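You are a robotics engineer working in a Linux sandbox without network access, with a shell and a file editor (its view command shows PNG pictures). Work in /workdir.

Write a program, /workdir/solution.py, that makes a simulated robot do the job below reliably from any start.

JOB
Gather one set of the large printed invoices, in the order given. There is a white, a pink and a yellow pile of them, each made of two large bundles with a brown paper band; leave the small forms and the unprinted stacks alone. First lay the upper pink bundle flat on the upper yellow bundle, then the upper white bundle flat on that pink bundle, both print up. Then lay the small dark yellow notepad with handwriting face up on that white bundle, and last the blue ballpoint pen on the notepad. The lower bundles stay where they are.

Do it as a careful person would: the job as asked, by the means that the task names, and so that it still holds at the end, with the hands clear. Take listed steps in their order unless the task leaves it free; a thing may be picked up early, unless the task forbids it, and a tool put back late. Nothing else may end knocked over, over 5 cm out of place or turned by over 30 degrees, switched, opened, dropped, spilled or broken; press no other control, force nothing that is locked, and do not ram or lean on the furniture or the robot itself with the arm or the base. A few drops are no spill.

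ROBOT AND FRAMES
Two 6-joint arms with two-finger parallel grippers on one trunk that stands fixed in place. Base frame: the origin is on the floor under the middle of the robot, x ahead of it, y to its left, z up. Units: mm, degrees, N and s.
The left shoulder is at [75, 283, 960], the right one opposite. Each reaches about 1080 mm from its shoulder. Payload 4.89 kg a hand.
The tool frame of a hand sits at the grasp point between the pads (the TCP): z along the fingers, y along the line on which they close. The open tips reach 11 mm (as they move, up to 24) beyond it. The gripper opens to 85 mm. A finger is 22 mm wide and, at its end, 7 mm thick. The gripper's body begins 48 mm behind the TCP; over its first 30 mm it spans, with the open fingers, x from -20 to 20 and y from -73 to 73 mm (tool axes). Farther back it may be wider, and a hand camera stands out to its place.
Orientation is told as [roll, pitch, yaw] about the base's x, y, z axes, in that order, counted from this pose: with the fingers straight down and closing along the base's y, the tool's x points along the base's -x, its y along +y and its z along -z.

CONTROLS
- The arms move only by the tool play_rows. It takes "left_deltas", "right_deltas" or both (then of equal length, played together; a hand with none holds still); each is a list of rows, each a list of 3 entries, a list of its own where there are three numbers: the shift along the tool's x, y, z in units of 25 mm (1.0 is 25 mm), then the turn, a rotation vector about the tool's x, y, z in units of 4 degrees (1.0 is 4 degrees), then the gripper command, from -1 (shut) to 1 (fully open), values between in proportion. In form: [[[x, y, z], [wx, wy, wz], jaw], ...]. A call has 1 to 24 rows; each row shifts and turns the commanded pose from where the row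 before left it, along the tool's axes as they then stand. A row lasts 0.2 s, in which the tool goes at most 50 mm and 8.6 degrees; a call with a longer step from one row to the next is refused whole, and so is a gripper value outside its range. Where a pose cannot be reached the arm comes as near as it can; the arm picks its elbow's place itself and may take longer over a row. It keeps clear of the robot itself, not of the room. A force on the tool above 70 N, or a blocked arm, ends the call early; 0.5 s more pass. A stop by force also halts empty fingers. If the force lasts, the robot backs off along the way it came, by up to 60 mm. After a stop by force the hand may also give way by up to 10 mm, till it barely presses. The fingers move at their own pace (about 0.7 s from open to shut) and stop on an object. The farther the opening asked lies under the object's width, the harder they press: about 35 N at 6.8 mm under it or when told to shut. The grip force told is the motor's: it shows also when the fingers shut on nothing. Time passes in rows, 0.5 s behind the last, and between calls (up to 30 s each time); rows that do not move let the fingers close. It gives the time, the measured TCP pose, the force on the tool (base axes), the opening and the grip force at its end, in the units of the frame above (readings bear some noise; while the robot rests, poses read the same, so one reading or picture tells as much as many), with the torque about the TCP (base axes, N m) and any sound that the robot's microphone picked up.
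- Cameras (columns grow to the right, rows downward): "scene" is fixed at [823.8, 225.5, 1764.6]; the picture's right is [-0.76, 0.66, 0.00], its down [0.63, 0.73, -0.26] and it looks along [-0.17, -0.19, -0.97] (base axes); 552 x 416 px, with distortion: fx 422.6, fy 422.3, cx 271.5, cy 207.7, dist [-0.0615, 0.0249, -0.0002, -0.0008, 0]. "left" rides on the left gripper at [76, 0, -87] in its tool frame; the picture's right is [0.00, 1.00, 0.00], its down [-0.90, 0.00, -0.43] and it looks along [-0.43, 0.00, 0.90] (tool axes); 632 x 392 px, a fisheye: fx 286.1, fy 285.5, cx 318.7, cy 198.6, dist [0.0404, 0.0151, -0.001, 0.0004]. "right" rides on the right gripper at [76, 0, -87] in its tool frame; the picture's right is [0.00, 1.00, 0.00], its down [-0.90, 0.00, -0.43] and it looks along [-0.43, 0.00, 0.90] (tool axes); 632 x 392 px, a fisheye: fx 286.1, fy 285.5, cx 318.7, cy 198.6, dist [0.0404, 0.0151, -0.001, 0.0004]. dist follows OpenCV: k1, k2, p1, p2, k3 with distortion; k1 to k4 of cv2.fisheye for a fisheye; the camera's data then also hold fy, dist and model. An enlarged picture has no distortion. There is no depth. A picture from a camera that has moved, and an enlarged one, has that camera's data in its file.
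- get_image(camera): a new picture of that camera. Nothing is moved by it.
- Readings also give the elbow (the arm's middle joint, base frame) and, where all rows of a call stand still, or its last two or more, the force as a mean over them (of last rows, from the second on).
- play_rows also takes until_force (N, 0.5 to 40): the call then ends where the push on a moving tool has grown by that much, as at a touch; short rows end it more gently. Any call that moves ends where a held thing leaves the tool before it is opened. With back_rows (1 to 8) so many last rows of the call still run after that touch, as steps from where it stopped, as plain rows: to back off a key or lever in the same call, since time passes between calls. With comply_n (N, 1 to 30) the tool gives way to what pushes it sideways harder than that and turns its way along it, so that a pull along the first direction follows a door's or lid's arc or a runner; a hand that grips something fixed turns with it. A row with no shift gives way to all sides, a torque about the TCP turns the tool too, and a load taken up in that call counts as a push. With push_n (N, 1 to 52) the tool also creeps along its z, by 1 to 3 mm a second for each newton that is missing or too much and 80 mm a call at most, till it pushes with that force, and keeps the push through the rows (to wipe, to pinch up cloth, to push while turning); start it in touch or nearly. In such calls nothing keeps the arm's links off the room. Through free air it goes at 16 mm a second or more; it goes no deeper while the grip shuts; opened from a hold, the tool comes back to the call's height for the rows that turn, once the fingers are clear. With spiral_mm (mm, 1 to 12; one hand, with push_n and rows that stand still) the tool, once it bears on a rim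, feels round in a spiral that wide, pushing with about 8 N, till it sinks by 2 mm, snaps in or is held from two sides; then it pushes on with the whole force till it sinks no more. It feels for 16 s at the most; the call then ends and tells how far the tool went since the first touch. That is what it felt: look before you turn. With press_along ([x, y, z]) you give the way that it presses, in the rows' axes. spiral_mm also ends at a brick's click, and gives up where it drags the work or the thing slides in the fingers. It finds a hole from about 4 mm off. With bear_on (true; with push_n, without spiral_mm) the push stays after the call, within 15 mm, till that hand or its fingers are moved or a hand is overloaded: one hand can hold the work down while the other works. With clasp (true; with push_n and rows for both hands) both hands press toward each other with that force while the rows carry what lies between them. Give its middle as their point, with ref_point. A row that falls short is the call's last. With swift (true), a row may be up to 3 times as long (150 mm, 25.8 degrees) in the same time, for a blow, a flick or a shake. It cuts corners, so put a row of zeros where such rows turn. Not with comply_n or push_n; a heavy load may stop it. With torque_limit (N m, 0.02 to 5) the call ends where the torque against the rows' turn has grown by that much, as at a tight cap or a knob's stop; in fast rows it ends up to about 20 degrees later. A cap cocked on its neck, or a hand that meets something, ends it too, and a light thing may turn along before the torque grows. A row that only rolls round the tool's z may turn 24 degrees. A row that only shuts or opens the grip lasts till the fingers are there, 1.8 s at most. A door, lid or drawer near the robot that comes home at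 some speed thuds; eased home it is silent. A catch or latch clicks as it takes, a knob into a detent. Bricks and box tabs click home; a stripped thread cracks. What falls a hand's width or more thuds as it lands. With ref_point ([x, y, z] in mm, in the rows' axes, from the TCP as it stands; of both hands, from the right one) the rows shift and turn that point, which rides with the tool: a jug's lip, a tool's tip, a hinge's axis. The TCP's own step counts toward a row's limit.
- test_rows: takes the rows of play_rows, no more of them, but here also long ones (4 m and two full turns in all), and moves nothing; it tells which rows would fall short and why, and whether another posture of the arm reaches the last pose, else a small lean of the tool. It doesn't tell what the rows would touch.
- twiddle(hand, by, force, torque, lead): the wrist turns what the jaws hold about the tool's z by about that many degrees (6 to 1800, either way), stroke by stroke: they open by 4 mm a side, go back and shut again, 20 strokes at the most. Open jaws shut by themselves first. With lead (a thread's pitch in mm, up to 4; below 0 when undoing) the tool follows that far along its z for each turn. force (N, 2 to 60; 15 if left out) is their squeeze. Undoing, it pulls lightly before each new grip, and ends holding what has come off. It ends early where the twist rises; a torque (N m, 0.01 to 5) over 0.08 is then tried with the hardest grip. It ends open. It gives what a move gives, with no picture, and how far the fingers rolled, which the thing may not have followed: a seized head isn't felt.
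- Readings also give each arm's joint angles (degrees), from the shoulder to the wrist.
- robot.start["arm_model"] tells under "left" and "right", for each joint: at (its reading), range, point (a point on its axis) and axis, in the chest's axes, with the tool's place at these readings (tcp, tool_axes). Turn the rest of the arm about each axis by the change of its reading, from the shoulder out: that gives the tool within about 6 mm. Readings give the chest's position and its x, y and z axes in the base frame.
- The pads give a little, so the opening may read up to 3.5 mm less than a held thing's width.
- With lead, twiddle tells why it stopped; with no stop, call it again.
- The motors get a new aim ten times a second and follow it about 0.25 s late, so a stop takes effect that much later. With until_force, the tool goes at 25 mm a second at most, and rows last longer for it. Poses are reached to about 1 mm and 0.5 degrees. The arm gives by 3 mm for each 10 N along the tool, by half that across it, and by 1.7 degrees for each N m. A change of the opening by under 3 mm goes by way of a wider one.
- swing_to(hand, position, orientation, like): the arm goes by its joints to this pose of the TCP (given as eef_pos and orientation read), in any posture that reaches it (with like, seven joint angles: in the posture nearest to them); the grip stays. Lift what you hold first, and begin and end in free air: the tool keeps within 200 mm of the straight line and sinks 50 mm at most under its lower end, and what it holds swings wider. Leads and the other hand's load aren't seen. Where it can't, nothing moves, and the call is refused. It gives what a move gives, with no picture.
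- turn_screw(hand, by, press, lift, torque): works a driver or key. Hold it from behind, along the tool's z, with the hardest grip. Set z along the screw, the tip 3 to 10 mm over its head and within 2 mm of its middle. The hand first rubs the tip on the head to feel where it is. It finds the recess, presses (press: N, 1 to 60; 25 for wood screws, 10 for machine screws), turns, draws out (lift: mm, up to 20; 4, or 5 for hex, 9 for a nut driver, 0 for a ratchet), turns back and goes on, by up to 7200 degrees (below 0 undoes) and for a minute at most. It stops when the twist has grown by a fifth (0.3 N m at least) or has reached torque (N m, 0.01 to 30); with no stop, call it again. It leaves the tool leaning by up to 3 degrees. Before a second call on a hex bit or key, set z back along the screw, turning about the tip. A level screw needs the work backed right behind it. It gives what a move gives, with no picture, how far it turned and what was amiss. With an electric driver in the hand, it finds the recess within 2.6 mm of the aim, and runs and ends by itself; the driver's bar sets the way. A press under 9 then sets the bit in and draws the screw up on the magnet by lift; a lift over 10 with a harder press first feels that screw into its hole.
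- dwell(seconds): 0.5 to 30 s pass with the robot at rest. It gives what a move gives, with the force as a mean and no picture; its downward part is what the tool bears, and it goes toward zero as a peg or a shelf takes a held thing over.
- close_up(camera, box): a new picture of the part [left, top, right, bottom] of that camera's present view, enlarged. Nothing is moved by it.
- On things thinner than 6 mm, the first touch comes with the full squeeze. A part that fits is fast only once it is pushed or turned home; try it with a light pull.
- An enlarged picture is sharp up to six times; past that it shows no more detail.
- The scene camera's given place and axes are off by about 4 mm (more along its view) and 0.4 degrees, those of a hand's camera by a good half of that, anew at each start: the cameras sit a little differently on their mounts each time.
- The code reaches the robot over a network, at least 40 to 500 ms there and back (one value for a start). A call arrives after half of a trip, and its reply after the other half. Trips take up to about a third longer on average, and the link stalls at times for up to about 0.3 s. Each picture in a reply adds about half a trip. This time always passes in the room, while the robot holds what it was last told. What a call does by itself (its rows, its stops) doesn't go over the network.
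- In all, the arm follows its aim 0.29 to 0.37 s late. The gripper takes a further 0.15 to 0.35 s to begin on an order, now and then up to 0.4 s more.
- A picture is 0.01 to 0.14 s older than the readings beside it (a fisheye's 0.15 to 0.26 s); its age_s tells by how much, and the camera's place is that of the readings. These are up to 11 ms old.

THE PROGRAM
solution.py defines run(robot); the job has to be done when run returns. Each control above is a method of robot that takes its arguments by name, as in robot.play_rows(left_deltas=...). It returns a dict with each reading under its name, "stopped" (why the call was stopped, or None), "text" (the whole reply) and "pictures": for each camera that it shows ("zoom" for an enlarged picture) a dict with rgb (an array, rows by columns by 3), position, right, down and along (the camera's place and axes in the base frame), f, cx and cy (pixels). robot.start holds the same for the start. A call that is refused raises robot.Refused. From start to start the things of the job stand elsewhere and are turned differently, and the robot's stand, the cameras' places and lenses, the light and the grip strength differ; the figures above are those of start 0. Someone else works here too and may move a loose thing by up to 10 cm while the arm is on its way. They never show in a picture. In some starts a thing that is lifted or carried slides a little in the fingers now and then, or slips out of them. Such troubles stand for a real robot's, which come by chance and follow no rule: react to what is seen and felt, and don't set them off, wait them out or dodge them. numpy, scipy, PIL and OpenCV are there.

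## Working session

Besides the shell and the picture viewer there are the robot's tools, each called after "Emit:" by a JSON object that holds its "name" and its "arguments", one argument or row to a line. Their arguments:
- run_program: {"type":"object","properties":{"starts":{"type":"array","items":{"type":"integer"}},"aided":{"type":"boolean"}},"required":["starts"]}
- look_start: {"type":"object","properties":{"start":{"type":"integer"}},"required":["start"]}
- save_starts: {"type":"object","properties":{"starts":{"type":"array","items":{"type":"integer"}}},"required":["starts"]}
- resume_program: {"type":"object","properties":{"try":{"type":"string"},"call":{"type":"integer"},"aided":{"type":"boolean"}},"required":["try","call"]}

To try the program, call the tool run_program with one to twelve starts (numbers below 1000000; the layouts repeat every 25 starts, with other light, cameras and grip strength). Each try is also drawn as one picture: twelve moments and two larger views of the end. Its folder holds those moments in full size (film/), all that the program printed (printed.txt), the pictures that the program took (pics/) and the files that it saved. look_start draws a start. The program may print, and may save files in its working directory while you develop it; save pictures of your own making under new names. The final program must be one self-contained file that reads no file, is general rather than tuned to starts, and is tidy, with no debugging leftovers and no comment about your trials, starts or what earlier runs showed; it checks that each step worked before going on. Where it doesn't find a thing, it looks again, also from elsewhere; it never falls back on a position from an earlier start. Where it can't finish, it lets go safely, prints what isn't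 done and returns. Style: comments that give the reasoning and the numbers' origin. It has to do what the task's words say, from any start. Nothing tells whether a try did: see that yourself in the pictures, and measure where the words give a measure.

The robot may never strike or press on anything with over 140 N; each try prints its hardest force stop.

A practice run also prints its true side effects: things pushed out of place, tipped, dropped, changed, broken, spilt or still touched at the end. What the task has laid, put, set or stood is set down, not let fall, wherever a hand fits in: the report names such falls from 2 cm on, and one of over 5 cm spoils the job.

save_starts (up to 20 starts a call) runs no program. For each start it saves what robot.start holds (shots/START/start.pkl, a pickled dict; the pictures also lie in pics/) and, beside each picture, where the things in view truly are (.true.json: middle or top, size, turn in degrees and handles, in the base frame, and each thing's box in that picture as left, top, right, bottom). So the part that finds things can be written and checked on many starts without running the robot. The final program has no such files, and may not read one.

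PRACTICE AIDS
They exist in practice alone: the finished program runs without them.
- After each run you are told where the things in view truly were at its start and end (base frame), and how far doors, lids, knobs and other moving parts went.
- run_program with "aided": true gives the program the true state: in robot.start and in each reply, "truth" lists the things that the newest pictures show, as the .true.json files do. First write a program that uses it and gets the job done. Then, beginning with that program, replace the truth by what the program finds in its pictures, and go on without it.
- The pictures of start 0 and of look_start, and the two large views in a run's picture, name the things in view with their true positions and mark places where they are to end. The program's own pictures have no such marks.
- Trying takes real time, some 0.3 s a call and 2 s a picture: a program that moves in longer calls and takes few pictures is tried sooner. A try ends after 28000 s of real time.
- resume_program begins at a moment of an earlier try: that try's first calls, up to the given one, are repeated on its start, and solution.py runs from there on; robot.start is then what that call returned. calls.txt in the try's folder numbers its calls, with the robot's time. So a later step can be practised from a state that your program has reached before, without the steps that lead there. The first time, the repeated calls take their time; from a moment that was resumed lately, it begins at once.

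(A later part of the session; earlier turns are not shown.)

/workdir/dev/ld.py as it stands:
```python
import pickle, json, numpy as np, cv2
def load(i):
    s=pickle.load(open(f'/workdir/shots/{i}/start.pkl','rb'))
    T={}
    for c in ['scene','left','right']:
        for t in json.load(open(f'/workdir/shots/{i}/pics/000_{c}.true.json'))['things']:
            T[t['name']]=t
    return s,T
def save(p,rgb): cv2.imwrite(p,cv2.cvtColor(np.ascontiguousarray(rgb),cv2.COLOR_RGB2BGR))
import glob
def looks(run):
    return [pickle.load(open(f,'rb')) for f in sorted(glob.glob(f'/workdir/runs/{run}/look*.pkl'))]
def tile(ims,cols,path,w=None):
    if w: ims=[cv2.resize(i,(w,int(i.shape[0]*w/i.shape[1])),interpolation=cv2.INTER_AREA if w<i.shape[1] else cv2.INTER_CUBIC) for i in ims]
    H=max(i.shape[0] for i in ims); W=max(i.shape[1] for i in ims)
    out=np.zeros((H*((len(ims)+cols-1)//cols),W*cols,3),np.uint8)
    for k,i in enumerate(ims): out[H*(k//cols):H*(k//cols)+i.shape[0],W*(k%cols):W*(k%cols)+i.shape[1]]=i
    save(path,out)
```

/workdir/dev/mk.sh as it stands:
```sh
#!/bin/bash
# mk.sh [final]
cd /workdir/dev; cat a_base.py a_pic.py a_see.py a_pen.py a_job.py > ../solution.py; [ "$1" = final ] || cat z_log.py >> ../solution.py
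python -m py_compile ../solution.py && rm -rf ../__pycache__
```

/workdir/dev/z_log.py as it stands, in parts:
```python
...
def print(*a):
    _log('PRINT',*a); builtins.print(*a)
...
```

```bash
cd /workdir && dev/mk.sh && wc -l solution.py
```

```text
1025 solution.py
```

Emit:
{"name": "run_program", "arguments": {
  "starts": [7,2,10]
}}

```text
start 7: the program ran to its end; ended at 399 s after 161 calls; force stops 0; side effects: none; picture: runs/012_start7/film.png
truly, at the start (base frame, mm): banded pink invoice bundle 01257 middle [746.0, -37.0, 777.0], turned -89.0 degrees; banded yellow invoice bundle 01257 middle [738.0, -313.0, 777.0], turned -96.0 degrees; banded white invoice bundle 01257 middle [752.0, 191.0, 778.0], turned -90.0 degrees; yellow notepad middle [975.0, 1.0, 842.0], turned -90.0 degrees; blue ballpoint pen middle [975.0, 134.0, 766.0], turned -180.0 degrees; banded yellow invoice bundle 01401 middle [739.0, -312.0, 766.0], turned -96.0 degrees; banded white invoice bundle 01401 middle [750.0, 190.0, 766.0], turned -90.0 degrees; banded pink invoice bundle 01401 middle [747.0, -36.0, 766.0], turned -89.0 degrees; gathered invoice stack middle [755.0, -568.0, 784.0], turned -96.0 degrees; face-down pink sheet 01248 middle [762.0, -574.0, 793.0], its own corners [[613.0, -668.0, 793.0], [633.0, -453.0, 793.0], [911.0, -480.0, 793.0], [890.0, -695.0, 793.0]], 100% lying open; gathered invoice stack middle [748.0, -562.0, 768.0], turned -97.0 degrees
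truly, at the end (base frame, mm): banded pink invoice bundle 01257 middle [740.0, -313.0, 788.0], turned -95.0 degrees; banded yellow invoice bundle 01257 middle [739.0, -313.0, 777.0], turned -95.0 degrees; banded white invoice bundle 01257 middle [744.0, -311.0, 800.0], turned -94.0 degrees; yellow notepad middle [748.0, -311.0, 809.0], turned -92.0 degrees; blue ballpoint pen middle [745.0, -317.0, 817.0], turned 88.0 degrees; banded yellow invoice bundle 01401 middle [739.0, -312.0, 766.0], turned -95.0 degrees; banded white invoice bundle 01401 middle [750.0, 190.0, 766.0], turned -90.0 degrees; face-down pink sheet 01248 middle [762.0, -574.0, 793.0], its own corners [[613.0, -668.0, 793.0], [633.0, -453.0, 793.0], [911.0, -480.0, 793.0], [890.0, -695.0, 793.0]], 100% lying open; gathered invoice stack middle [755.0, -568.0, 784.0], turned -96.0 degrees; gathered invoice stack middle [748.0, -562.0, 768.0], turned -97.0 degrees; face-down pink sheet 01249 middle [753.0, -603.0, 794.0], its own corners [[593.0, -677.0, 794.0], [641.0, -467.0, 794.0], [913.0, -529.0, 794.0], [864.0, -740.0, 792.0]], 100% lying open; face-down yellow sheet 01249 middle [766.0, -597.0, 794.0], its own corners [[606.0, -671.0, 794.0], [654.0, -461.0, 793.0], [926.0, -523.0, 793.0], [877.0, -734.0, 792.0]], 100% lying open
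The set is gathered.

start 2: the program ran to its end; ended at 366 s after 168 calls; force stops 1, the hardest at 81 N; side effects: none; picture: runs/012_start2/film.png
truly, at the start (base frame, mm): banded pink invoice bundle 01257 middle [646.0, -37.0, 777.0], turned -89.0 degrees; banded yellow invoice bundle 01257 middle [638.0, -313.0, 777.0], turned -96.0 degrees; banded white invoice bundle 01257 middle [652.0, 191.0, 778.0], turned -90.0 degrees; yellow notepad middle [875.0, 1.0, 842.0], turned -90.0 degrees; blue ballpoint pen middle [879.0, 136.0, 766.0], turned 1.0 degrees; banded yellow invoice bundle 01401 middle [639.0, -312.0, 766.0], turned -96.0 degrees; banded white invoice bundle 01401 middle [650.0, 190.0, 766.0], turned -90.0 degrees; banded pink invoice bundle 01401 middle [647.0, -36.0, 766.0], turned -89.0 degrees; gathered invoice stack middle [655.0, -568.0, 784.0], turned -96.0 degrees; face-down pink sheet 01248 middle [662.0, -574.0, 793.0], its own corners [[513.0, -668.0, 793.0], [533.0, -453.0, 793.0], [811.0, -480.0, 793.0], [790.0, -695.0, 793.0]], 100% lying open; gathered invoice stack middle [648.0, -562.0, 768.0], turned -97.0 degrees; face-down yellow sheet 01249 middle [666.0, -597.0, 794.0], its own corners [[506.0, -671.0, 794.0], [554.0, -461.0, 793.0], [826.0, -523.0, 793.0], [777.0, -734.0, 792.0]], 100% lying open; face-down pink sheet 01249 middle [653.0, -603.0, 794.0], its own corners [[493.0, -677.0, 794.0], [541.0, -467.0, 794.0], [813.0, -529.0, 794.0], [764.0, -740.0, 792.0]], 100% lying open; grey card box lid middle [948.0, -144.0, 809.0], turned -91.0 degrees; grey card box middle [948.0, -144.0, 786.0], turned -91.0 degrees; face-down white sheet 01249 middle [668.0, -630.0, 793.0], its own corners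 [[513.0, -715.0, 793.0], [547.0, -502.0, 793.0], [823.0, -545.0, 793.0], [789.0, -759.0, 791.0]], 100% lying open
truly, at the end (base frame, mm): banded pink invoice bundle 01257 middle [640.0, -313.0, 788.0], turned -96.0 degrees; banded yellow invoice bundle 01257 middle [639.0, -313.0, 777.0], turned -95.0 degrees; banded white invoice bundle 01257 middle [644.0, -313.0, 800.0], turned -96.0 degrees; yellow notepad middle [647.0, -313.0, 809.0], turned -95.0 degrees; blue ballpoint pen middle [645.0, -314.0, 817.0], turned -93.0 degrees; banded yellow invoice bundle 01401 middle [639.0, -312.0, 766.0], turned -95.0 degrees; banded white invoice bundle 01401 middle [650.0, 190.0, 766.0], turned -90.0 degrees; face-down pink sheet 01248 middle [662.0, -574.0, 793.0], its own corners [[513.0, -668.0, 793.0], [533.0, -453.0, 793.0], [811.0, -480.0, 793.0], [790.0, -695.0, 793.0]], 100% lying open; gathered invoice stack middle [655.0, -568.0, 784.0], turned -96.0 degrees; gathered invoice stack middle [648.0, -562.0, 768.0], turned -97.0 degrees; face-down yellow sheet 01249 middle [666.0, -597.0, 794.0], its own corners [[506.0, -671.0, 794.0], [554.0, -461.0, 793.0], [826.0, -523.0, 793.0], [777.0, -734.0, 792.0]], 100% lying open; face-down pink sheet 01249 middle [653.0, -603.0, 794.0], its own corners [[493.0, -677.0, 794.0], [541.0, -467.0, 794.0], [813.0, -529.0, 794.0], [764.0, -740.0, 792.0]], 100% lying open; face-down white sheet 01249 middle [668.0, -630.0, 793.0], its own corners [[513.0, -715.0, 793.0], [547.0, -502.0, 793.0], [823.0, -545.0, 793.0], [789.0, -759.0, 791.0]], 100% lying open
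the left hand did not get to [ 612. -285. 1051.] (out of reach)
the left hand did not get to [ 596. -290. 1049.] (out of reach)
the left hand did not get to [ 634. -217. 1053.] (stopped in row 17 (right hand): the force on the tool passed its limit at 81 N (the readings are from after the stop) (hand on the other arm); the commanded pose is now the measured one)
the right hand did not get to [ 560. -360. 1110.] (out of reach)
The set is gathered.

start 10: the program ran to its end; ended at 357 s after 150 calls; force stops 0; side effects: none; picture: runs/012_start10/film.png
truly, at the start (base frame, mm): banded pink invoice bundle 01257 middle [746.0, 63.0, 777.0], turned -89.0 degrees; banded yellow invoice bundle 01257 middle [738.0, -213.0, 777.0], turned -96.0 degrees; banded white invoice bundle 01257 middle [752.0, 291.0, 778.0], turned -90.0 degrees; yellow notepad middle [975.0, 101.0, 842.0], turned -90.0 degrees; blue ballpoint pen middle [923.0, 212.0, 766.0], turned -106.0 degrees; banded white invoice bundle 01401 middle [750.0, 290.0, 766.0], turned -90.0 degrees; banded yellow invoice bundle 01401 middle [739.0, -212.0, 766.0], turned -96.0 degrees; banded pink invoice bundle 01401 middle [748.0, 64.0, 766.0], turned -89.0 degrees; gathered invoice stack middle [755.0, -468.0, 784.0], turned -96.0 degrees; gathered invoice stack middle [748.0, -462.0, 768.0], turned -97.0 degrees; face-down pink sheet 01248 middle [762.0, -474.0, 793.0], its own corners [[613.0, -568.0, 793.0], [633.0, -353.0, 793.0], [911.0, -380.0, 793.0], [890.0, -595.0, 793.0]], 100% lying open
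truly, at the end (base frame, mm): banded pink invoice bundle 01257 middle [738.0, -213.0, 788.0], turned -96.0 degrees; banded yellow invoice bundle 01257 middle [739.0, -213.0, 777.0], turned -95.0 degrees; banded white invoice bundle 01257 middle [738.0, -211.0, 800.0], turned -96.0 degrees; yellow notepad middle [739.0, -213.0, 809.0], turned -95.0 degrees; blue ballpoint pen middle [741.0, -214.0, 817.0], turned -95.0 degrees; face-down pink sheet 01248 middle [762.0, -474.0, 793.0], its own corners [[613.0, -568.0, 793.0], [633.0, -353.0, 793.0], [911.0, -380.0, 793.0], [890.0, -595.0, 793.0]], 100% lying open; gathered invoice stack middle [755.0, -468.0, 784.0], turned -96.0 degrees; face-down pink sheet 01249 middle [753.0, -503.0, 794.0], its own corners [[593.0, -577.0, 794.0], [641.0, -367.0, 794.0], [913.0, -429.0, 794.0], [864.0, -640.0, 792.0]], 100% lying open; face-down yellow sheet 01249 middle [766.0, -497.0, 794.0], its own corners [[606.0, -571.0, 794.0], [654.0, -361.0, 793.0], [926.0, -423.0, 793.0], [877.0, -634.0, 792.0]], 100% lying open; banded white invoice bundle 01401 middle [750.0, 290.0, 766.0], turned -90.0 degrees; gathered invoice stack middle [748.0, -462.0, 768.0], turned -97.0 degrees; banded yellow invoice bundle 01401 middle [739.0, -212.0, 766.0], turned -95.0 degrees; face-down white sheet 01249 middle [768.0, -530.0, 793.0], its own corners [[613.0, -615.0, 793.0], [647.0, -402.0, 793.0], [923.0, -445.0, 793.0], [889.0, -659.0, 791.0]], 100% lying open; face-down white sheet 01250 middle [770.0, -568.0, 794.0], its own corners [[608.0, -639.0, 793.0], [661.0, -430.0, 794.0], [931.0, -497.0, 793.0], [879.0, -707.0, 789.0]], 100% lying open; face-down yellow sheet 01250 middle [770.0, -569.0, 794.0], its own corners [[609.0, -640.0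, 793.0], [661.0, -431.0, 795.0], [932.0, -498.0, 794.0], [880.0, -708.0, 790.0]], 100% lying open; topmost face-down pink sheet 01250 middle [771.0, -570.0, 794.0], its own corners [[609.0, -641.0, 793.0], [662.0, -432.0, 795.0], [932.0, -499.0, 794.0], [880.0, -709.0, 790.0]], 100% lying open
The set is gathered.
```

```bash
cd /workdir && grep -v '    fit' runs/012_start2/log.txt | cut -c1-210
```

```text
4 spot (, white bundle, [780.   0. 800.], 600) -> S([661.3 188.2 789. ] 0.3) 
4 spot (, yellow bundle, [780.   0. 800.], 600) -> S([ 646.7 -311.9  800. ] -5.7) 
4 spot (, pink bundle, [780.   0. 800.], 600) -> S([655.5 -38.9 800. ] 1.2) 
21 spot (, white bundle, [661.3 188.2 789. ], 190) -> S([648.5 187.7 786. ] 0.3) 
24 spot (, pink bundle, [655.5 -38.9 800. ], 190) -> S([642.2 -38.1 787. ] 1.5) 
27 spot (, yellow bundle, [ 646.7 -311.9  800. ], 190) -> S([ 634.9 -312.1  787. ] -5.7) 
30 spot (, pink bundle, [642.2 -38.1 787. ], 190) -> S([642.7 -38.6 787. ] 1.5) 
30 support_of (pink bundle, S([642.7 -38.6 787. ] 1.5)) -> S([642.2 -38.1 787. ] 1.5) 
37 feel ([642.7 -38.6 781.2], 3.0) -> True right p[645.8 -36.3 793.9] F[ 0.2 -0.2  0.8] M[0.01, -0.01, -0.03] w85.5
42 rub ([561.2 -40.7 793.9], z[0.0, 0.0, -1.0], 12) -> None right p[566.2 -37.6 793.5] F[ 6.5  0.3 12.5] M[-0.1, 0.02, 0.02] w85.5
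43 slide (pink bundle, S([642.7 -38.6 787. ] 1.5), S([564.2 -40.6 787. ] 1.5)) -> 783.7 
47 spot (, pink bundle, [564.2 -40.6 783.7], 190) -> S([563.5 -39.9 785.7] 1.8) 
47 slide_out (pink bundle, S([642.7 -38.6 787. ] 1.5)) -> (S([563.5 -39.9 783.7] 1.8), 78.7) 
59 feel ([450.6 -39.7 777.9], 6.0, z[0.86, -0.37, -0.34]) -> False left p[450.6 -38.2 778.3] F[ 0.  -0.7 -0.8] M[-0.02, -0.01, 0.02] w50.3
61 feel ([458.7 -43.2 777.9], 6.0, z[0.92, -0.39, -0.0]) -> False left p[457.1 -42.  778.6] F[ 0.7 -0.3  0.4] M[0.0, 0.0, -0.03] w50.3
64 set_jaws (0.0) -> 10.6 left p[457.  -42.5 778.1] F[-0.3  0.3  0.4] M[0.01, 0.12, 0.01] w10.6
64 check_hold (left, pink bundle) -> None left p[457.  -42.5 778.1] F[-0.3  0.3  0.4] M[0.01, 0.12, 0.01] w10.6
73 check_hold (left, pink bundle) -> None left p[ 462.  -294.8  801.4] F[ 0.   0.1 -5.3] M[0.07, 0.57, -0.02] w11.1
76 feel ([ 462.3 -294.9  778.8], 5.0) -> True left p[ 463.  -294.7  788.5] F[ 0.2 -0.1 -2.8] M[0.01, 0.25, 0.0] w11.1
78 set_jaws (30.0) -> 29.7 left p[ 463.  -294.7  788.5] F[-0.4  0.2  0.2] M[0.01, 0.01, -0.02] w29.7
86 carry (pink bundle, S([563.5 -39.9 783.7] 1.8), 78.7, S([ 634.9 -312.1  787. ] -5.7)) -> None 
88 spot (, pink bundle, [ 567.3 -305.1  794.2], 190) -> S([ 572.2 -305.4  797.2] -5.4) 
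94 feel ([ 572.2 -305.4  791.5], 3.0) -> True right p[ 572.  -304.1  804.6] F[-0.2  1.3  1.1] M[0.04, -0.01, 0.03] w85.3
98 rub ([ 637.9 -312.4  804.6], z[0.0, 0.0, -1.0], 12) -> None right p[ 636.3 -310.9  804.5] F[-7.   1.2 13.4] M[0.0, 0.01, 0.0] w85.7
100 slide (pink bundle, S([ 572.2 -305.4  797.2] -5.4), S([ 634.9 -312.1  787. ] -5.7)) -> 794.4 
103 spot (, pink bundle, [ 634.9 -312.1  794.4], 190) -> S([ 637.  -312.9  796.4] -6.0) 
103 slide_home (pink bundle, S([ 572.2 -305.4  797.2] -5.4), S([ 634.9 -312.1  787. ] -5.7)) -> S([ 637.  -312.9  794.4] -6.0) 
108 spot (, white bundle, [648.5 187.7 786. ], 190) -> S([649.  187.6 786. ] 0.3) 
108 support_of (white bundle, S([649.  187.6 786. ] 0.3)) -> S([648.5 187.7 786. ] 0.3) 
115 feel ([649.  187.6 780.2], 3.0) -> True right p[648.2 188.5 794.2] F[0.1 0.3 0.5] M[-0.02, -0.02, -0.01] w85.2
119 rub ([567.5 187.2 794.2], z[0.0, 0.0, -1.0], 12) -> None right p[569.  187.8 793.7] F[ 5.1  2.6 11.1] M[-0.08, -0.02, 0.04] w86.0
122 slide (white bundle, S([649.  187.6 786. ] 0.3), S([570.5 187.2 786. ] 0.3)) -> 784.0 
125 spot (, white bundle, [570.5 187.2 784. ], 190) -> S([571.1 185.6 786. ] 0.9) 
125 slide_out (white bundle, S([649.  187.6 786. ] 0.3)) -> (S([571.1 185.6 784. ] 0.9), 77.4) 
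136 feel ([457.  185.9 778.2], 6.0, z[0.91, -0.23, -0.34]) -> False left p[455.2 186.4 779.7] F[-0.1  0.   0.5] M[0.0, 0.0, 0.0] w49.9
139 feel ([465.1 183.9 778.2], 6.0, z[0.97, -0.24, -0.0]) -> False left p[463.6 183.9 777.9] F[0.  0.4 0.3] M[0.03, 0.0, -0.01] w49.9
141 set_jaws (0.0) -> 11.8 left p[463.5 183.9 777.8] F[-0.9 -0.7  0.1] M[0.05, -0.01, -0.03] w11.8
141 check_hold (left, white bundle) -> None left p[463.5 183.9 777.8] F[-0.9 -0.7  0.1] M[0.05, -0.01, -0.03] w11.8
154 check_hold (left, white bundle) -> None left p[ 465.1 -295.4  808.2] F[ 0.4  0.  -5.1] M[0.05, 0.58, -0.02] w11.8
156 feel ([ 464.5 -294.7  786.1], 5.0) -> True left p[ 466.1 -295.2  799.4] F[ 0.1  0.7 -2.9] M[0.03, 0.33, -0.06] w11.8
158 set_jaws (30.0) -> 30.0 left p[ 466.1 -295.2  799.5] F[-0.4  0.2 -0.2] M[0.01, 0.01, 0.03] w30.0
166 carry (white bundle, S([571.1 185.6 784. ] 0.9), 77.4, S([ 637.  -312.9  794.4] -6.0)) -> None 
168 spot (, white bundle, [ 571.6 -306.3  805.1], 190) -> S([ 574.3 -305.2  810.1] -6.0) 
174 feel ([ 574.3 -305.2  804.4], 3.0) -> True right p[ 576.5 -303.6  816.3] F[-0.4  0.9  1.5] M[-0.03, -0.03, 0.0] w85.3
178 rub ([ 640.  -313.2  816.3], z[0.0, 0.0, -1.0], 12) -> None right p[ 641.9 -311.3  815.9] F[-2.6 -0.1 11.7] M[0.05, 0.05, -0.01] w85.5
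181 slide (white bundle, S([ 574.3 -305.2  810.1] -6.0), S([ 637.  -312.9  794.4] -6.0)) -> 806.1 
184 spot (, white bundle, [ 637.  -312.9  806.1], 190) -> S([ 640.2 -312.4  808.1] -5.4) 
184 slide_home (white bundle, S([ 574.3 -305.2  810.1] -6.0), S([ 637.  -312.9  794.4] -6.0)) -> S([ 640.2 -312.4  806.1] -5.4) 
186 spot (, notepad, [780.   0. 800.], 600) -> S([882.3  -1.4 855. ] 0.0) 
192 spot (, notepad, [882.3  -1.4 855. ], 190) -> S([868.6   0.1 850. ] 0.0) 
192 support_of (notepad, S([868.6   0.1 850. ] 0.0)) -> S([945.3 -50.7 844. ] 1.2) 
200 feel ([876.9  -2.1 857.2], 3.0) -> True right p[878.1  -3.3 868.3] F[ 0.  -0.5  1.5] M[0.03, 0.0, 0.03] w50.3
203 rub ([855.5  -2.4 868.3], z[0.32, 0.12, -0.94], 6) -> None right p[857.8  -3.5 868.3] F[1.6 1.  6.2] M[-0.04, -0.03, -0.02] w50.3
204 slide (notepad, S([868.6   0.1 850. ] 0.0), S([850.2  -0.3 844. ] 1.2)) -> 845.1 
207 spot (, notepad, [850.2  -0.3 845.1], 190) -> S([848.3   0.7 848.1] 1.2) 
207 slide_out (notepad, S([868.6   0.1 850. ] 0.0)) -> (S([848.3   0.7 845.1] 1.2), 41.9) 
218 feel ([791.1   1.6 842.1], 6.0, z[0.97, -0.24, -0.0]) -> False left p[788.1   1.7 841.4] F[-0.4 -0.1  0.4] M[-0.04, 0.01, 0.01] w24.1
219 feel ([799.2  -0.3 842.1], 6.0, z[0.97, -0.24, -0.0]) -> False left p[795.7   0.3 841.6] F[ 0.5  0.3 -0.1] M[-0.02, 0.01, -0.01] w24.1
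221 set_jaws (0.0) -> 6.1 left p[795.8   0.3 841.7] F[-0.4  0.4  1.2] M[-0.01, -0.03, 0.01] w6.1
221 check_hold (left, notepad) -> None left p[795.8   0.3 841.7] F[-0.4  0.4  1.2] M[-0.01, -0.03, 0.01] w6.1
235 check_hold (left, notepad) -> None left p[ 468.2 -296.   817. ] F[ 0.3 -0.3  0. ] M[0.03, 0.01, 0.02] w6.1
237 feel ([ 467.5 -296.1  795.1], 5.0) -> True left p[ 467.1 -295.8  808.3] F[-0.1  0.7  1.4] M[-0.02, 0.0, 0.06] w6.1
239 set_jaws (30.0) -> 30.1 left p[ 467.1 -295.8  808.3] F[0.  0.3 0.9] M[0.04, -0.03, -0.03] w30.1
247 carry (notepad, S([848.3   0.7 845.1] 1.2), 41.9, S([ 640.2 -312.4  806.1] -5.4)) -> None 
249 spot (, notepad, [ 516.  -300.3  811.3], 190) -> S([ 521.4 -301.   814.3] -5.7) 
255 feel ([ 536.3 -302.4  819. ], 3.0) -> True right p[ 537.8 -300.1  832.4] F[-0.4 -0.6  1.5] M[0.01, 0.02, -0.01] w50.2
260 rub ([ 658.1 -314.1  832.4], z[0.0, 0.0, -1.0], 6) -> None right p[ 659.3 -311.   832.3] F[-3.1  1.   6.7] M[0.01, 0.02, 0.01] w50.2
262 slide (notepad, S([ 521.4 -301.   814.3] -5.7), S([ 640.2 -312.4  806.1] -5.4)) -> 811.7 
264 spot (, notepad, [ 640.2 -312.4  811.7], 190) -> S([ 642.8 -311.7  814.7] -4.8) 
264 slide_home (notepad, S([ 521.4 -301.   814.3] -5.7), S([ 640.2 -312.4  806.1] -5.4)) -> S([ 642.8 -311.7  811.7] -4.8) 
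268 spot (, pen, [780.   0. 800.], 600) -> S([889.2 134.7 765.8] -179.0) 
276 spot (, pen, [889.2 134.7 765.8], 190) -> S([875.3 134.7 765.8] -179.0) 
289 spot (, pen, [875.3 134.7 765.8], 190) -> S([877.1 134.  765.8] -179.0) 
294 spot (, pen, [877.1 134.  765.8], 30) -> S([879.6 132.9 765.8] -179.0) 
300 spot (, pen, [877.1 134.  765.8], 30) -> S([877.1 137.2 765.8] -179.0) 
300 inspect_pen () -> (S([878.  134.7 765.8] -179.0), ) 
300 plan_pen_grip (S([878.  134.7 765.8] -179.0), , S([ 642.8 -311.7  811.7] -4.8), 888.1) -> (([815.9 138.5 789. ], z[0.58, -0.16, -0.8]), ([ 648.  -250.   837.9], z[-0.05, -0.57, -0.82])) 
300 crowding 0.73
311 feel ([815.9 138.5 784. ], 3.0) -> True left p[814.7 136.8 788.5] F[ 1.1 -0.2  0.2] M[0.0, -0.04, -0.02] w19.6
313 set_jaws (0.0) -> 10.1 left p[814.7 136.8 788.5] F[ 0.8  0.  -0.8] M[0.02, 0.0, 0.01] w10.1
313 check_hold (left, pen) -> None left p[814.7 136.8 788.5] F[ 0.8  0.  -0.8] M[0.02, 0.0, 0.01] w10.1
323 check_hold (left, pen) -> None left p[ 648.2 -250.7  847.9] F[-0.4  0.3 -0.7] M[0.02, 0.02, 0.0] w10.1
324 feel ([ 648.  -250.   829.9], 2.5) -> True left p[ 648.3 -249.7  841.1] F[-0.1  0.1  1.1] M[0.02, 0.02, 0.03] w10.1
327 set_jaws (30.0) -> 29.7 left p[ 648.3 -249.6  841.1] F[0.4 0.  0.2] M[-0.01, -0.01, 0.0] w29.7
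332 spot (, pen, [ 648.3 -249.7  816.7], 190) -> S([ 643.3 -315.2  816.7] 87.0) 
336 PRINT the left hand did not get to [ 612. -285. 1051.] (out of reach)
340 spot (, pen, [ 648.3 -249.7  816.7], 190) -> S([ 645.1 -314.7  816.7] 87.0) 
343 PRINT the left hand did not get to [ 596. -290. 1049.] (out of reach)
347 STOPPED stopped in row 17 (right hand): the force on the tool passed its limit at 81 N (the readings are from after the stop) (hand on the other arm); the commanded pose is now the measured one left p[ 581.
left_eef_pos: [581.3, -250.4, 1052.0]
left_orientation: [-2.7, -21.3, -1.2]
left_force: [-1.2, -0.8, -0.1]
left_moment: [0.07, -0.04, 0.02]
left_grip_width: 85.1
left_grasp_force: 0.2
left_joint angles: [46.7, 42.8, 0.0, 50.7, 110.7, 103.0, 43.1]
left_elbow: [253.5, 204.8, 1271.0]
right
347 PRINT the left hand did not get to [ 634. -217. 1053.] (stopped in row 17 (right hand): the force on the tool passed its limit at 81 N (the readings are from after the stop) (hand on the other arm); the com
352 spot (, pen, [780.   0. 800.], 600) -> S([ 652.3 -316.7  816.7] 87.0) 
359 spot (, pen, [ 652.3 -316.7  816.7], 190) -> S([ 643.2 -314.8  816.7] 87.0) 
366 PRINT the right hand did not get to [ 560. -360. 1110.] (out of reach)
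366 withdraw () -> None 
366 PRINT The set is gathered.
```

View /workdir/runs/012_start2/film.png

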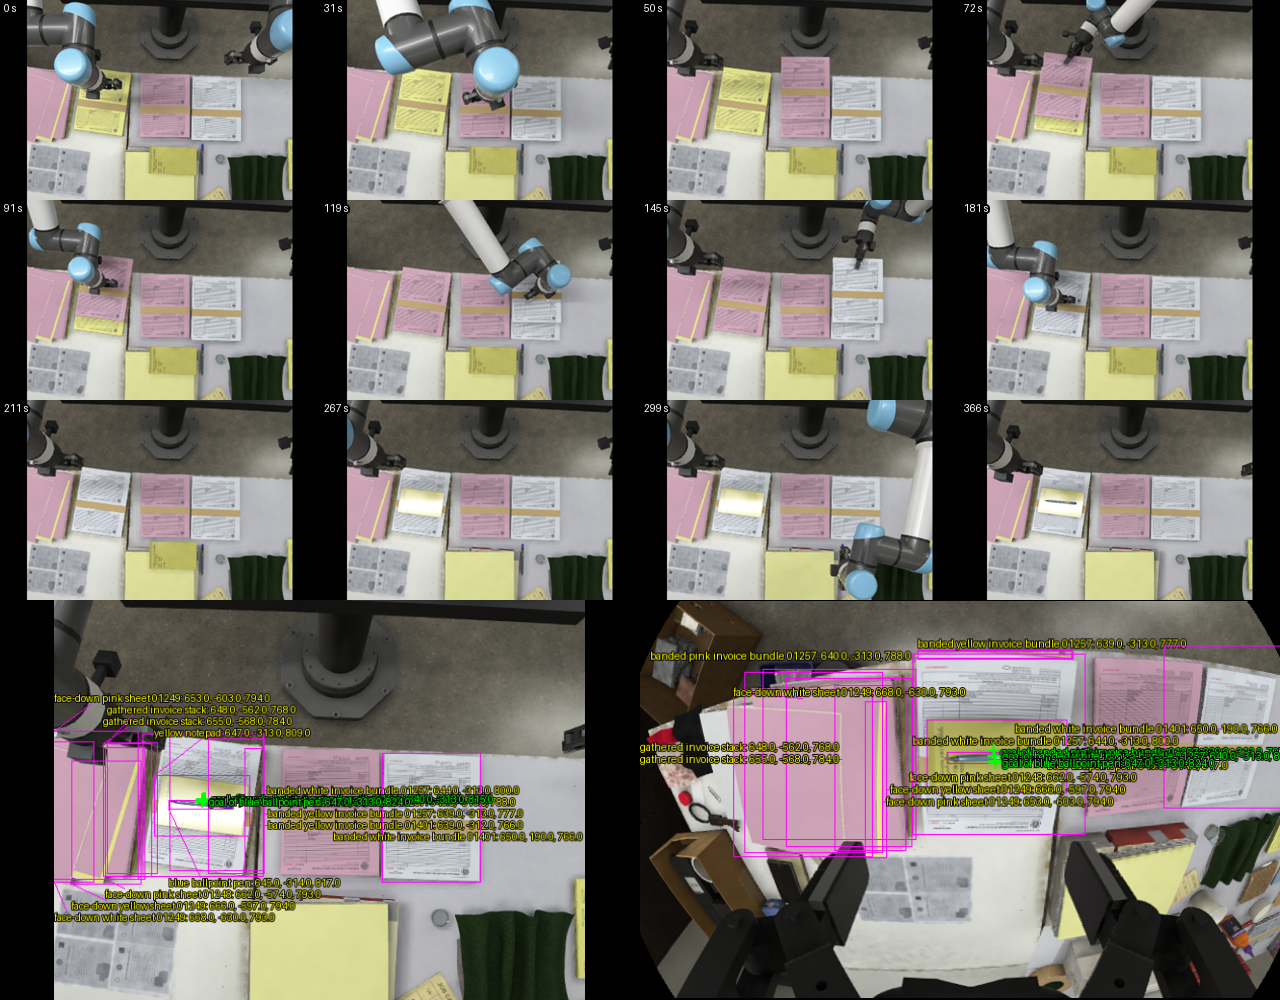

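```bash
cd /workdir/dev && cat kin.py && python - <<'E'
from ld import *
np.set_printoptions(precision=1,suppress=True,linewidth=200)
s,T=load(0)
for h in ('left','right'):
    m=s['arm_model'][h]; print(m['at'],m['range']); print(np.c_[np.array(m['point'])+s['chest position'],m['axis']],m['tcp'])
E
grep -v '    fit' ../runs/012_start7/log.txt | tail -22 | cut -c1-200; grep -v '    fit' ../runs/012_start10/log.txt | tail -18 | cut -c1-200
```

```text
import numpy as np
from scipy.spatial.transform import Rotation as Rot
from scipy.optimize import least_squares
R0=np.diag([-1.,1.,-1.])
def rot_of(o): return Rot.from_euler('xyz',o,degrees=True).as_matrix()@R0
def rpy_of(R): return Rot.from_matrix(R@R0.T).as_euler('xyz',degrees=True)
class Chain:
    def __init__(s,start,hand):
        m=start['arm_model'][hand]; s.m=m
        s.at=np.array(m['at']); s.pt=np.array(m['point']); s.ax=np.array(m['axis']); s.rng=np.array(m['range'])
        s.tcp=np.array(m['tcp']); s.R=np.array(m['tool_axes']).T
        s.c=np.array(start['chest position'])
    def fk(s,q):
        R=np.eye(3); t=np.zeros(3); pts=[]
        for i in range(7):
            pts.append(R@s.pt[i]+t+s.c)
            if i==2: continue
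            r=Rot.from_rotvec(s.ax[i]*np.radians(q[i]-s.at[i])).as_matrix()
            t=t+R@(s.pt[i]-r@s.pt[i]); R=R@r
        return R@s.tcp+t+s.c,R@s.R,np.array(pts)
    def ik(s,p,R,q0):
        idx=[0,1,3,4,5,6]
        def f(x):
            q=np.zeros(7); q[idx]=x
            a,b,_=s.fk(q)
            return np.r_[a-p,200*Rot.from_matrix(b@R.T).as_rotvec()]
        r=least_squares(f,np.clip(np.array(q0)[idx],s.rng[idx,0]+1,s.rng[idx,1]-1),bounds=(s.rng[idx,0],s.rng[idx,1]))
        q=np.zeros(7); q[idx]=r.x
        return q,np.linalg.norm(r.fun)
    def all(s,p,R,n=30):
        rs=np.random.RandomState(0); out=[]
        for k in range(n):
            q,e=s.ik(p,R,rs.uniform(s.rng[:,0],s.rng[:,1]))
            if e<1 and not any(np.abs(q-o).max()<2 for o in out): out.append(q)
        return out
[-6.35, 6.37, 0.0, 98.69, 105.07, 89.98, -6.35] [[-170.0, 170.0], [-95.0, 112.0], [0.0, 0.0], [2.0, 164.0], [-66.0, 273.0], [-170.0, 170.0], [-175.0, 175.0]]
[[  60.1  419.9  960.1    0.     0.    -1. ]
 [  75.4  282.7  960.1   -0.1    1.     0. ]
 [  75.4  282.7  960.1    0.     0.     0. ]
 [ 107.7  418.2 1382.5   -0.1    1.     0. ]
 [ 484.   460.  1280.6    0.1   -1.     0. ]
 [ 498.   333.8 1280.6    1.     0.1    0. ]
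 [ 597.4  344.8 1180.7   -0.     0.     1. ]] [597.3, 344.9, 78.5]
[17.31, 9.16, 0.0, 93.37, 102.57, 89.97, 17.33] [[-170.0, 170.0], [-95.0, 112.0], [0.0, 0.0], [2.0, 164.0], [-66.0, 273.0], [-170.0, 170.0], [-175.0, 175.0]]
[[  60.1 -420.1  960.1    0.     0.     1. ]
 [  19.  -288.4  960.1   -0.3    1.     0. ]
 [  19.  -288.4  960.1    0.     0.     0. ]
 [ 122.6 -393.3 1379.7   -0.3    1.     0. ]
 [ 488.  -279.4 1294.6    0.3   -1.     0. ]
 [ 450.2 -158.2 1294.6   -1.    -0.3   -0. ]
 [ 545.7 -128.4 1194.6    0.     0.    -1. ]] [545.6, -128.2, 92.5]
306 rub ([ 759.1 -317.8  832.6], z[0.0, 0.0, -1.0], 6) -> None right p[ 758.9 -316.6  832.2] F[-2.   1.1  6.5] M[-0.02, 0.05, -0.01] w50.1
308 slide (notepad, S([ 613.1 -305.6  814.1] -4.5), S([ 741.1 -316.4  806.2] -4.5)) -> 811.9 
310 spot (, notepad, [ 741.1 -316.4  811.9], 190) -> S([ 745.  -316.4  809.9] -2.4) 
310 slide_home (notepad, S([ 613.1 -305.6  814.1] -4.5), S([ 741.1 -316.4  806.2] -4.5)) -> S([ 745.  -316.4  811.9] -2.4) 
314 spot (, pen, [780.   0. 800.], 600) -> S([977.3 139.  765.8] 0.0) 
322 spot (, pen, [977.3 139.  765.8], 190) -> S([975.9 127.6 765.8] 0.0) 
337 spot (, pen, [975.9 127.6 765.8], 190) -> S([976.6 130.8 765.8] 0.0) 
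341 spot (, pen, [976.6 130.8 765.8], 30) -> S([977.7 134.  765.8] 0.0) 
349 spot (, pen, [976.6 130.8 765.8], 30) -> S([973.4 131.5 765.8] 0.0) 
349 inspect_pen () -> (S([975.9 132.1 765.8] 0.0), ) 
349 plan_pen_grip (S([975.9 132.1 765.8] 0.0), , S([ 745.  -316.4  811.9] -2.4), 888.1) -> (([913.9 132.1 787. ], z[0.57, 0.0, -0.82]), ([ 747.6 -254.5  838.1], z[-0.02, -0.57, -0.82])) 
349 crowding 0.70
362 feel ([913.9 132.1 782. ], 3.0) -> True left p[912.4 131.7 786.2] F[0.6 0.9 0.1] M[0.02, -0.03, -0.01] w20.2
364 set_jaws (0.0) -> 9.6 left p[912.4 131.7 786.3] F[0.4 0.  0.1] M[-0.02, 0.0, -0.02] w9.6
364 check_hold (left, pen) -> None left p[912.4 131.7 786.3] F[0.4 0.  0.1] M[-0.02, 0.0, -0.02] w9.6
375 check_hold (left, pen) -> None left p[ 747.3 -254.8  848. ] F[-0.3 -1.6  0.3] M[0.0, -0.01, 0.01] w9.6
377 feel ([ 747.6 -254.5  830.1], 2.5) -> True left p[ 747.3 -254.7  837.8] F[ 0.5 -0.7  0.7] M[-0.01, -0.01, 0.01] w9.6
379 set_jaws (30.0) -> 30.4 left p[ 747.2 -254.8  837.8] F[ 0.5 -0.1  0. ] M[0.01, -0.02, -0.01] w30.4
385 spot (, pen, [ 747.3 -254.7  816.9], 190) -> S([ 745.5 -320.8  816.9] -92.0) 
388 spot (, pen, [ 745.5 -320.8  816.9], 130) -> S([ 745.5 -321.5  816.9] -92.0) 
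398 withdraw () -> None 
398 PRINT The set is gathered.
283 slide_home (notepad, S([ 616.1 -199.6  809.2] -5.4), S([ 738.9 -211.9  806. ] -5.7)) -> S([ 741.7 -212.6  811.6] -5.1) 
287 spot (, pen, [780.   0. 800.], 600) -> S([920.3 216.8 765.8] 75.0) 
294 spot (, pen, [920.3 216.8 765.8], 190) -> S([925.6 214.7 765.8] 75.0) 
297 spot (, pen, [925.6 214.7 765.8], 190) -> S([925.6 214.7 765.8] 75.0) 
301 spot (, pen, [925.6 214.7 765.8], 30) -> S([923.7 214.5 765.8] 75.0) 
308 spot (, pen, [925.6 214.7 765.8], 30) -> S([925.6 212.1 765.8] 75.0) 
308 inspect_pen () -> (S([925.  213.8 765.8] 75.0), ) 
308 plan_pen_grip (S([925.  213.8 765.8] 75.0), , S([ 741.7 -212.6  811.6] -5.1), 888.0) -> (([934.2 257.1 787.8], z[0.05, -0.19, -0.98]), ([ 745.6 -168.6  837.4], z[-0.02, -0.17, -0.98])) 
308 crowding 0.11
323 feel ([934.2 257.1 782.8], 3.0) -> True left p[934.4 256.7 787. ] F[-0.8 -0.6  1.5] M[0.0, 0.01, 0.01] w20.3
325 set_jaws (0.0) -> 10.0 left p[934.3 256.6 787. ] F[ 0.2 -0.1  0.3] M[-0.03, -0.02, 0.01] w10.0
325 check_hold (left, pen) -> None left p[934.3 256.6 787. ] F[ 0.2 -0.1  0.3] M[-0.03, -0.02, 0.01] w10.0
335 check_hold (left, pen) -> None left p[ 746.2 -168.2  847.8] F[ 0.3  0.2 -0.6] M[0.01, 0.02, 0.02] w10.0
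337 feel ([ 745.6 -168.6  829.4], 2.5) -> True left p[ 745.7 -168.4  838.7] F[-0.5  0.4  1.3] M[-0.09, 0.0, -0.01] w10.0
340 set_jaws (30.0) -> 30.2 left p[ 745.6 -168.4  838.8] F[-0.7  0.7  0.5] M[0.02, -0.01, 0.0] w30.2
347 spot (, pen, [ 745.7 -168.4  816.6], 190) -> S([ 743.6 -213.4  816.6] 85.0) 
356 withdraw () -> None 
356 PRINT The set is gathered.
```

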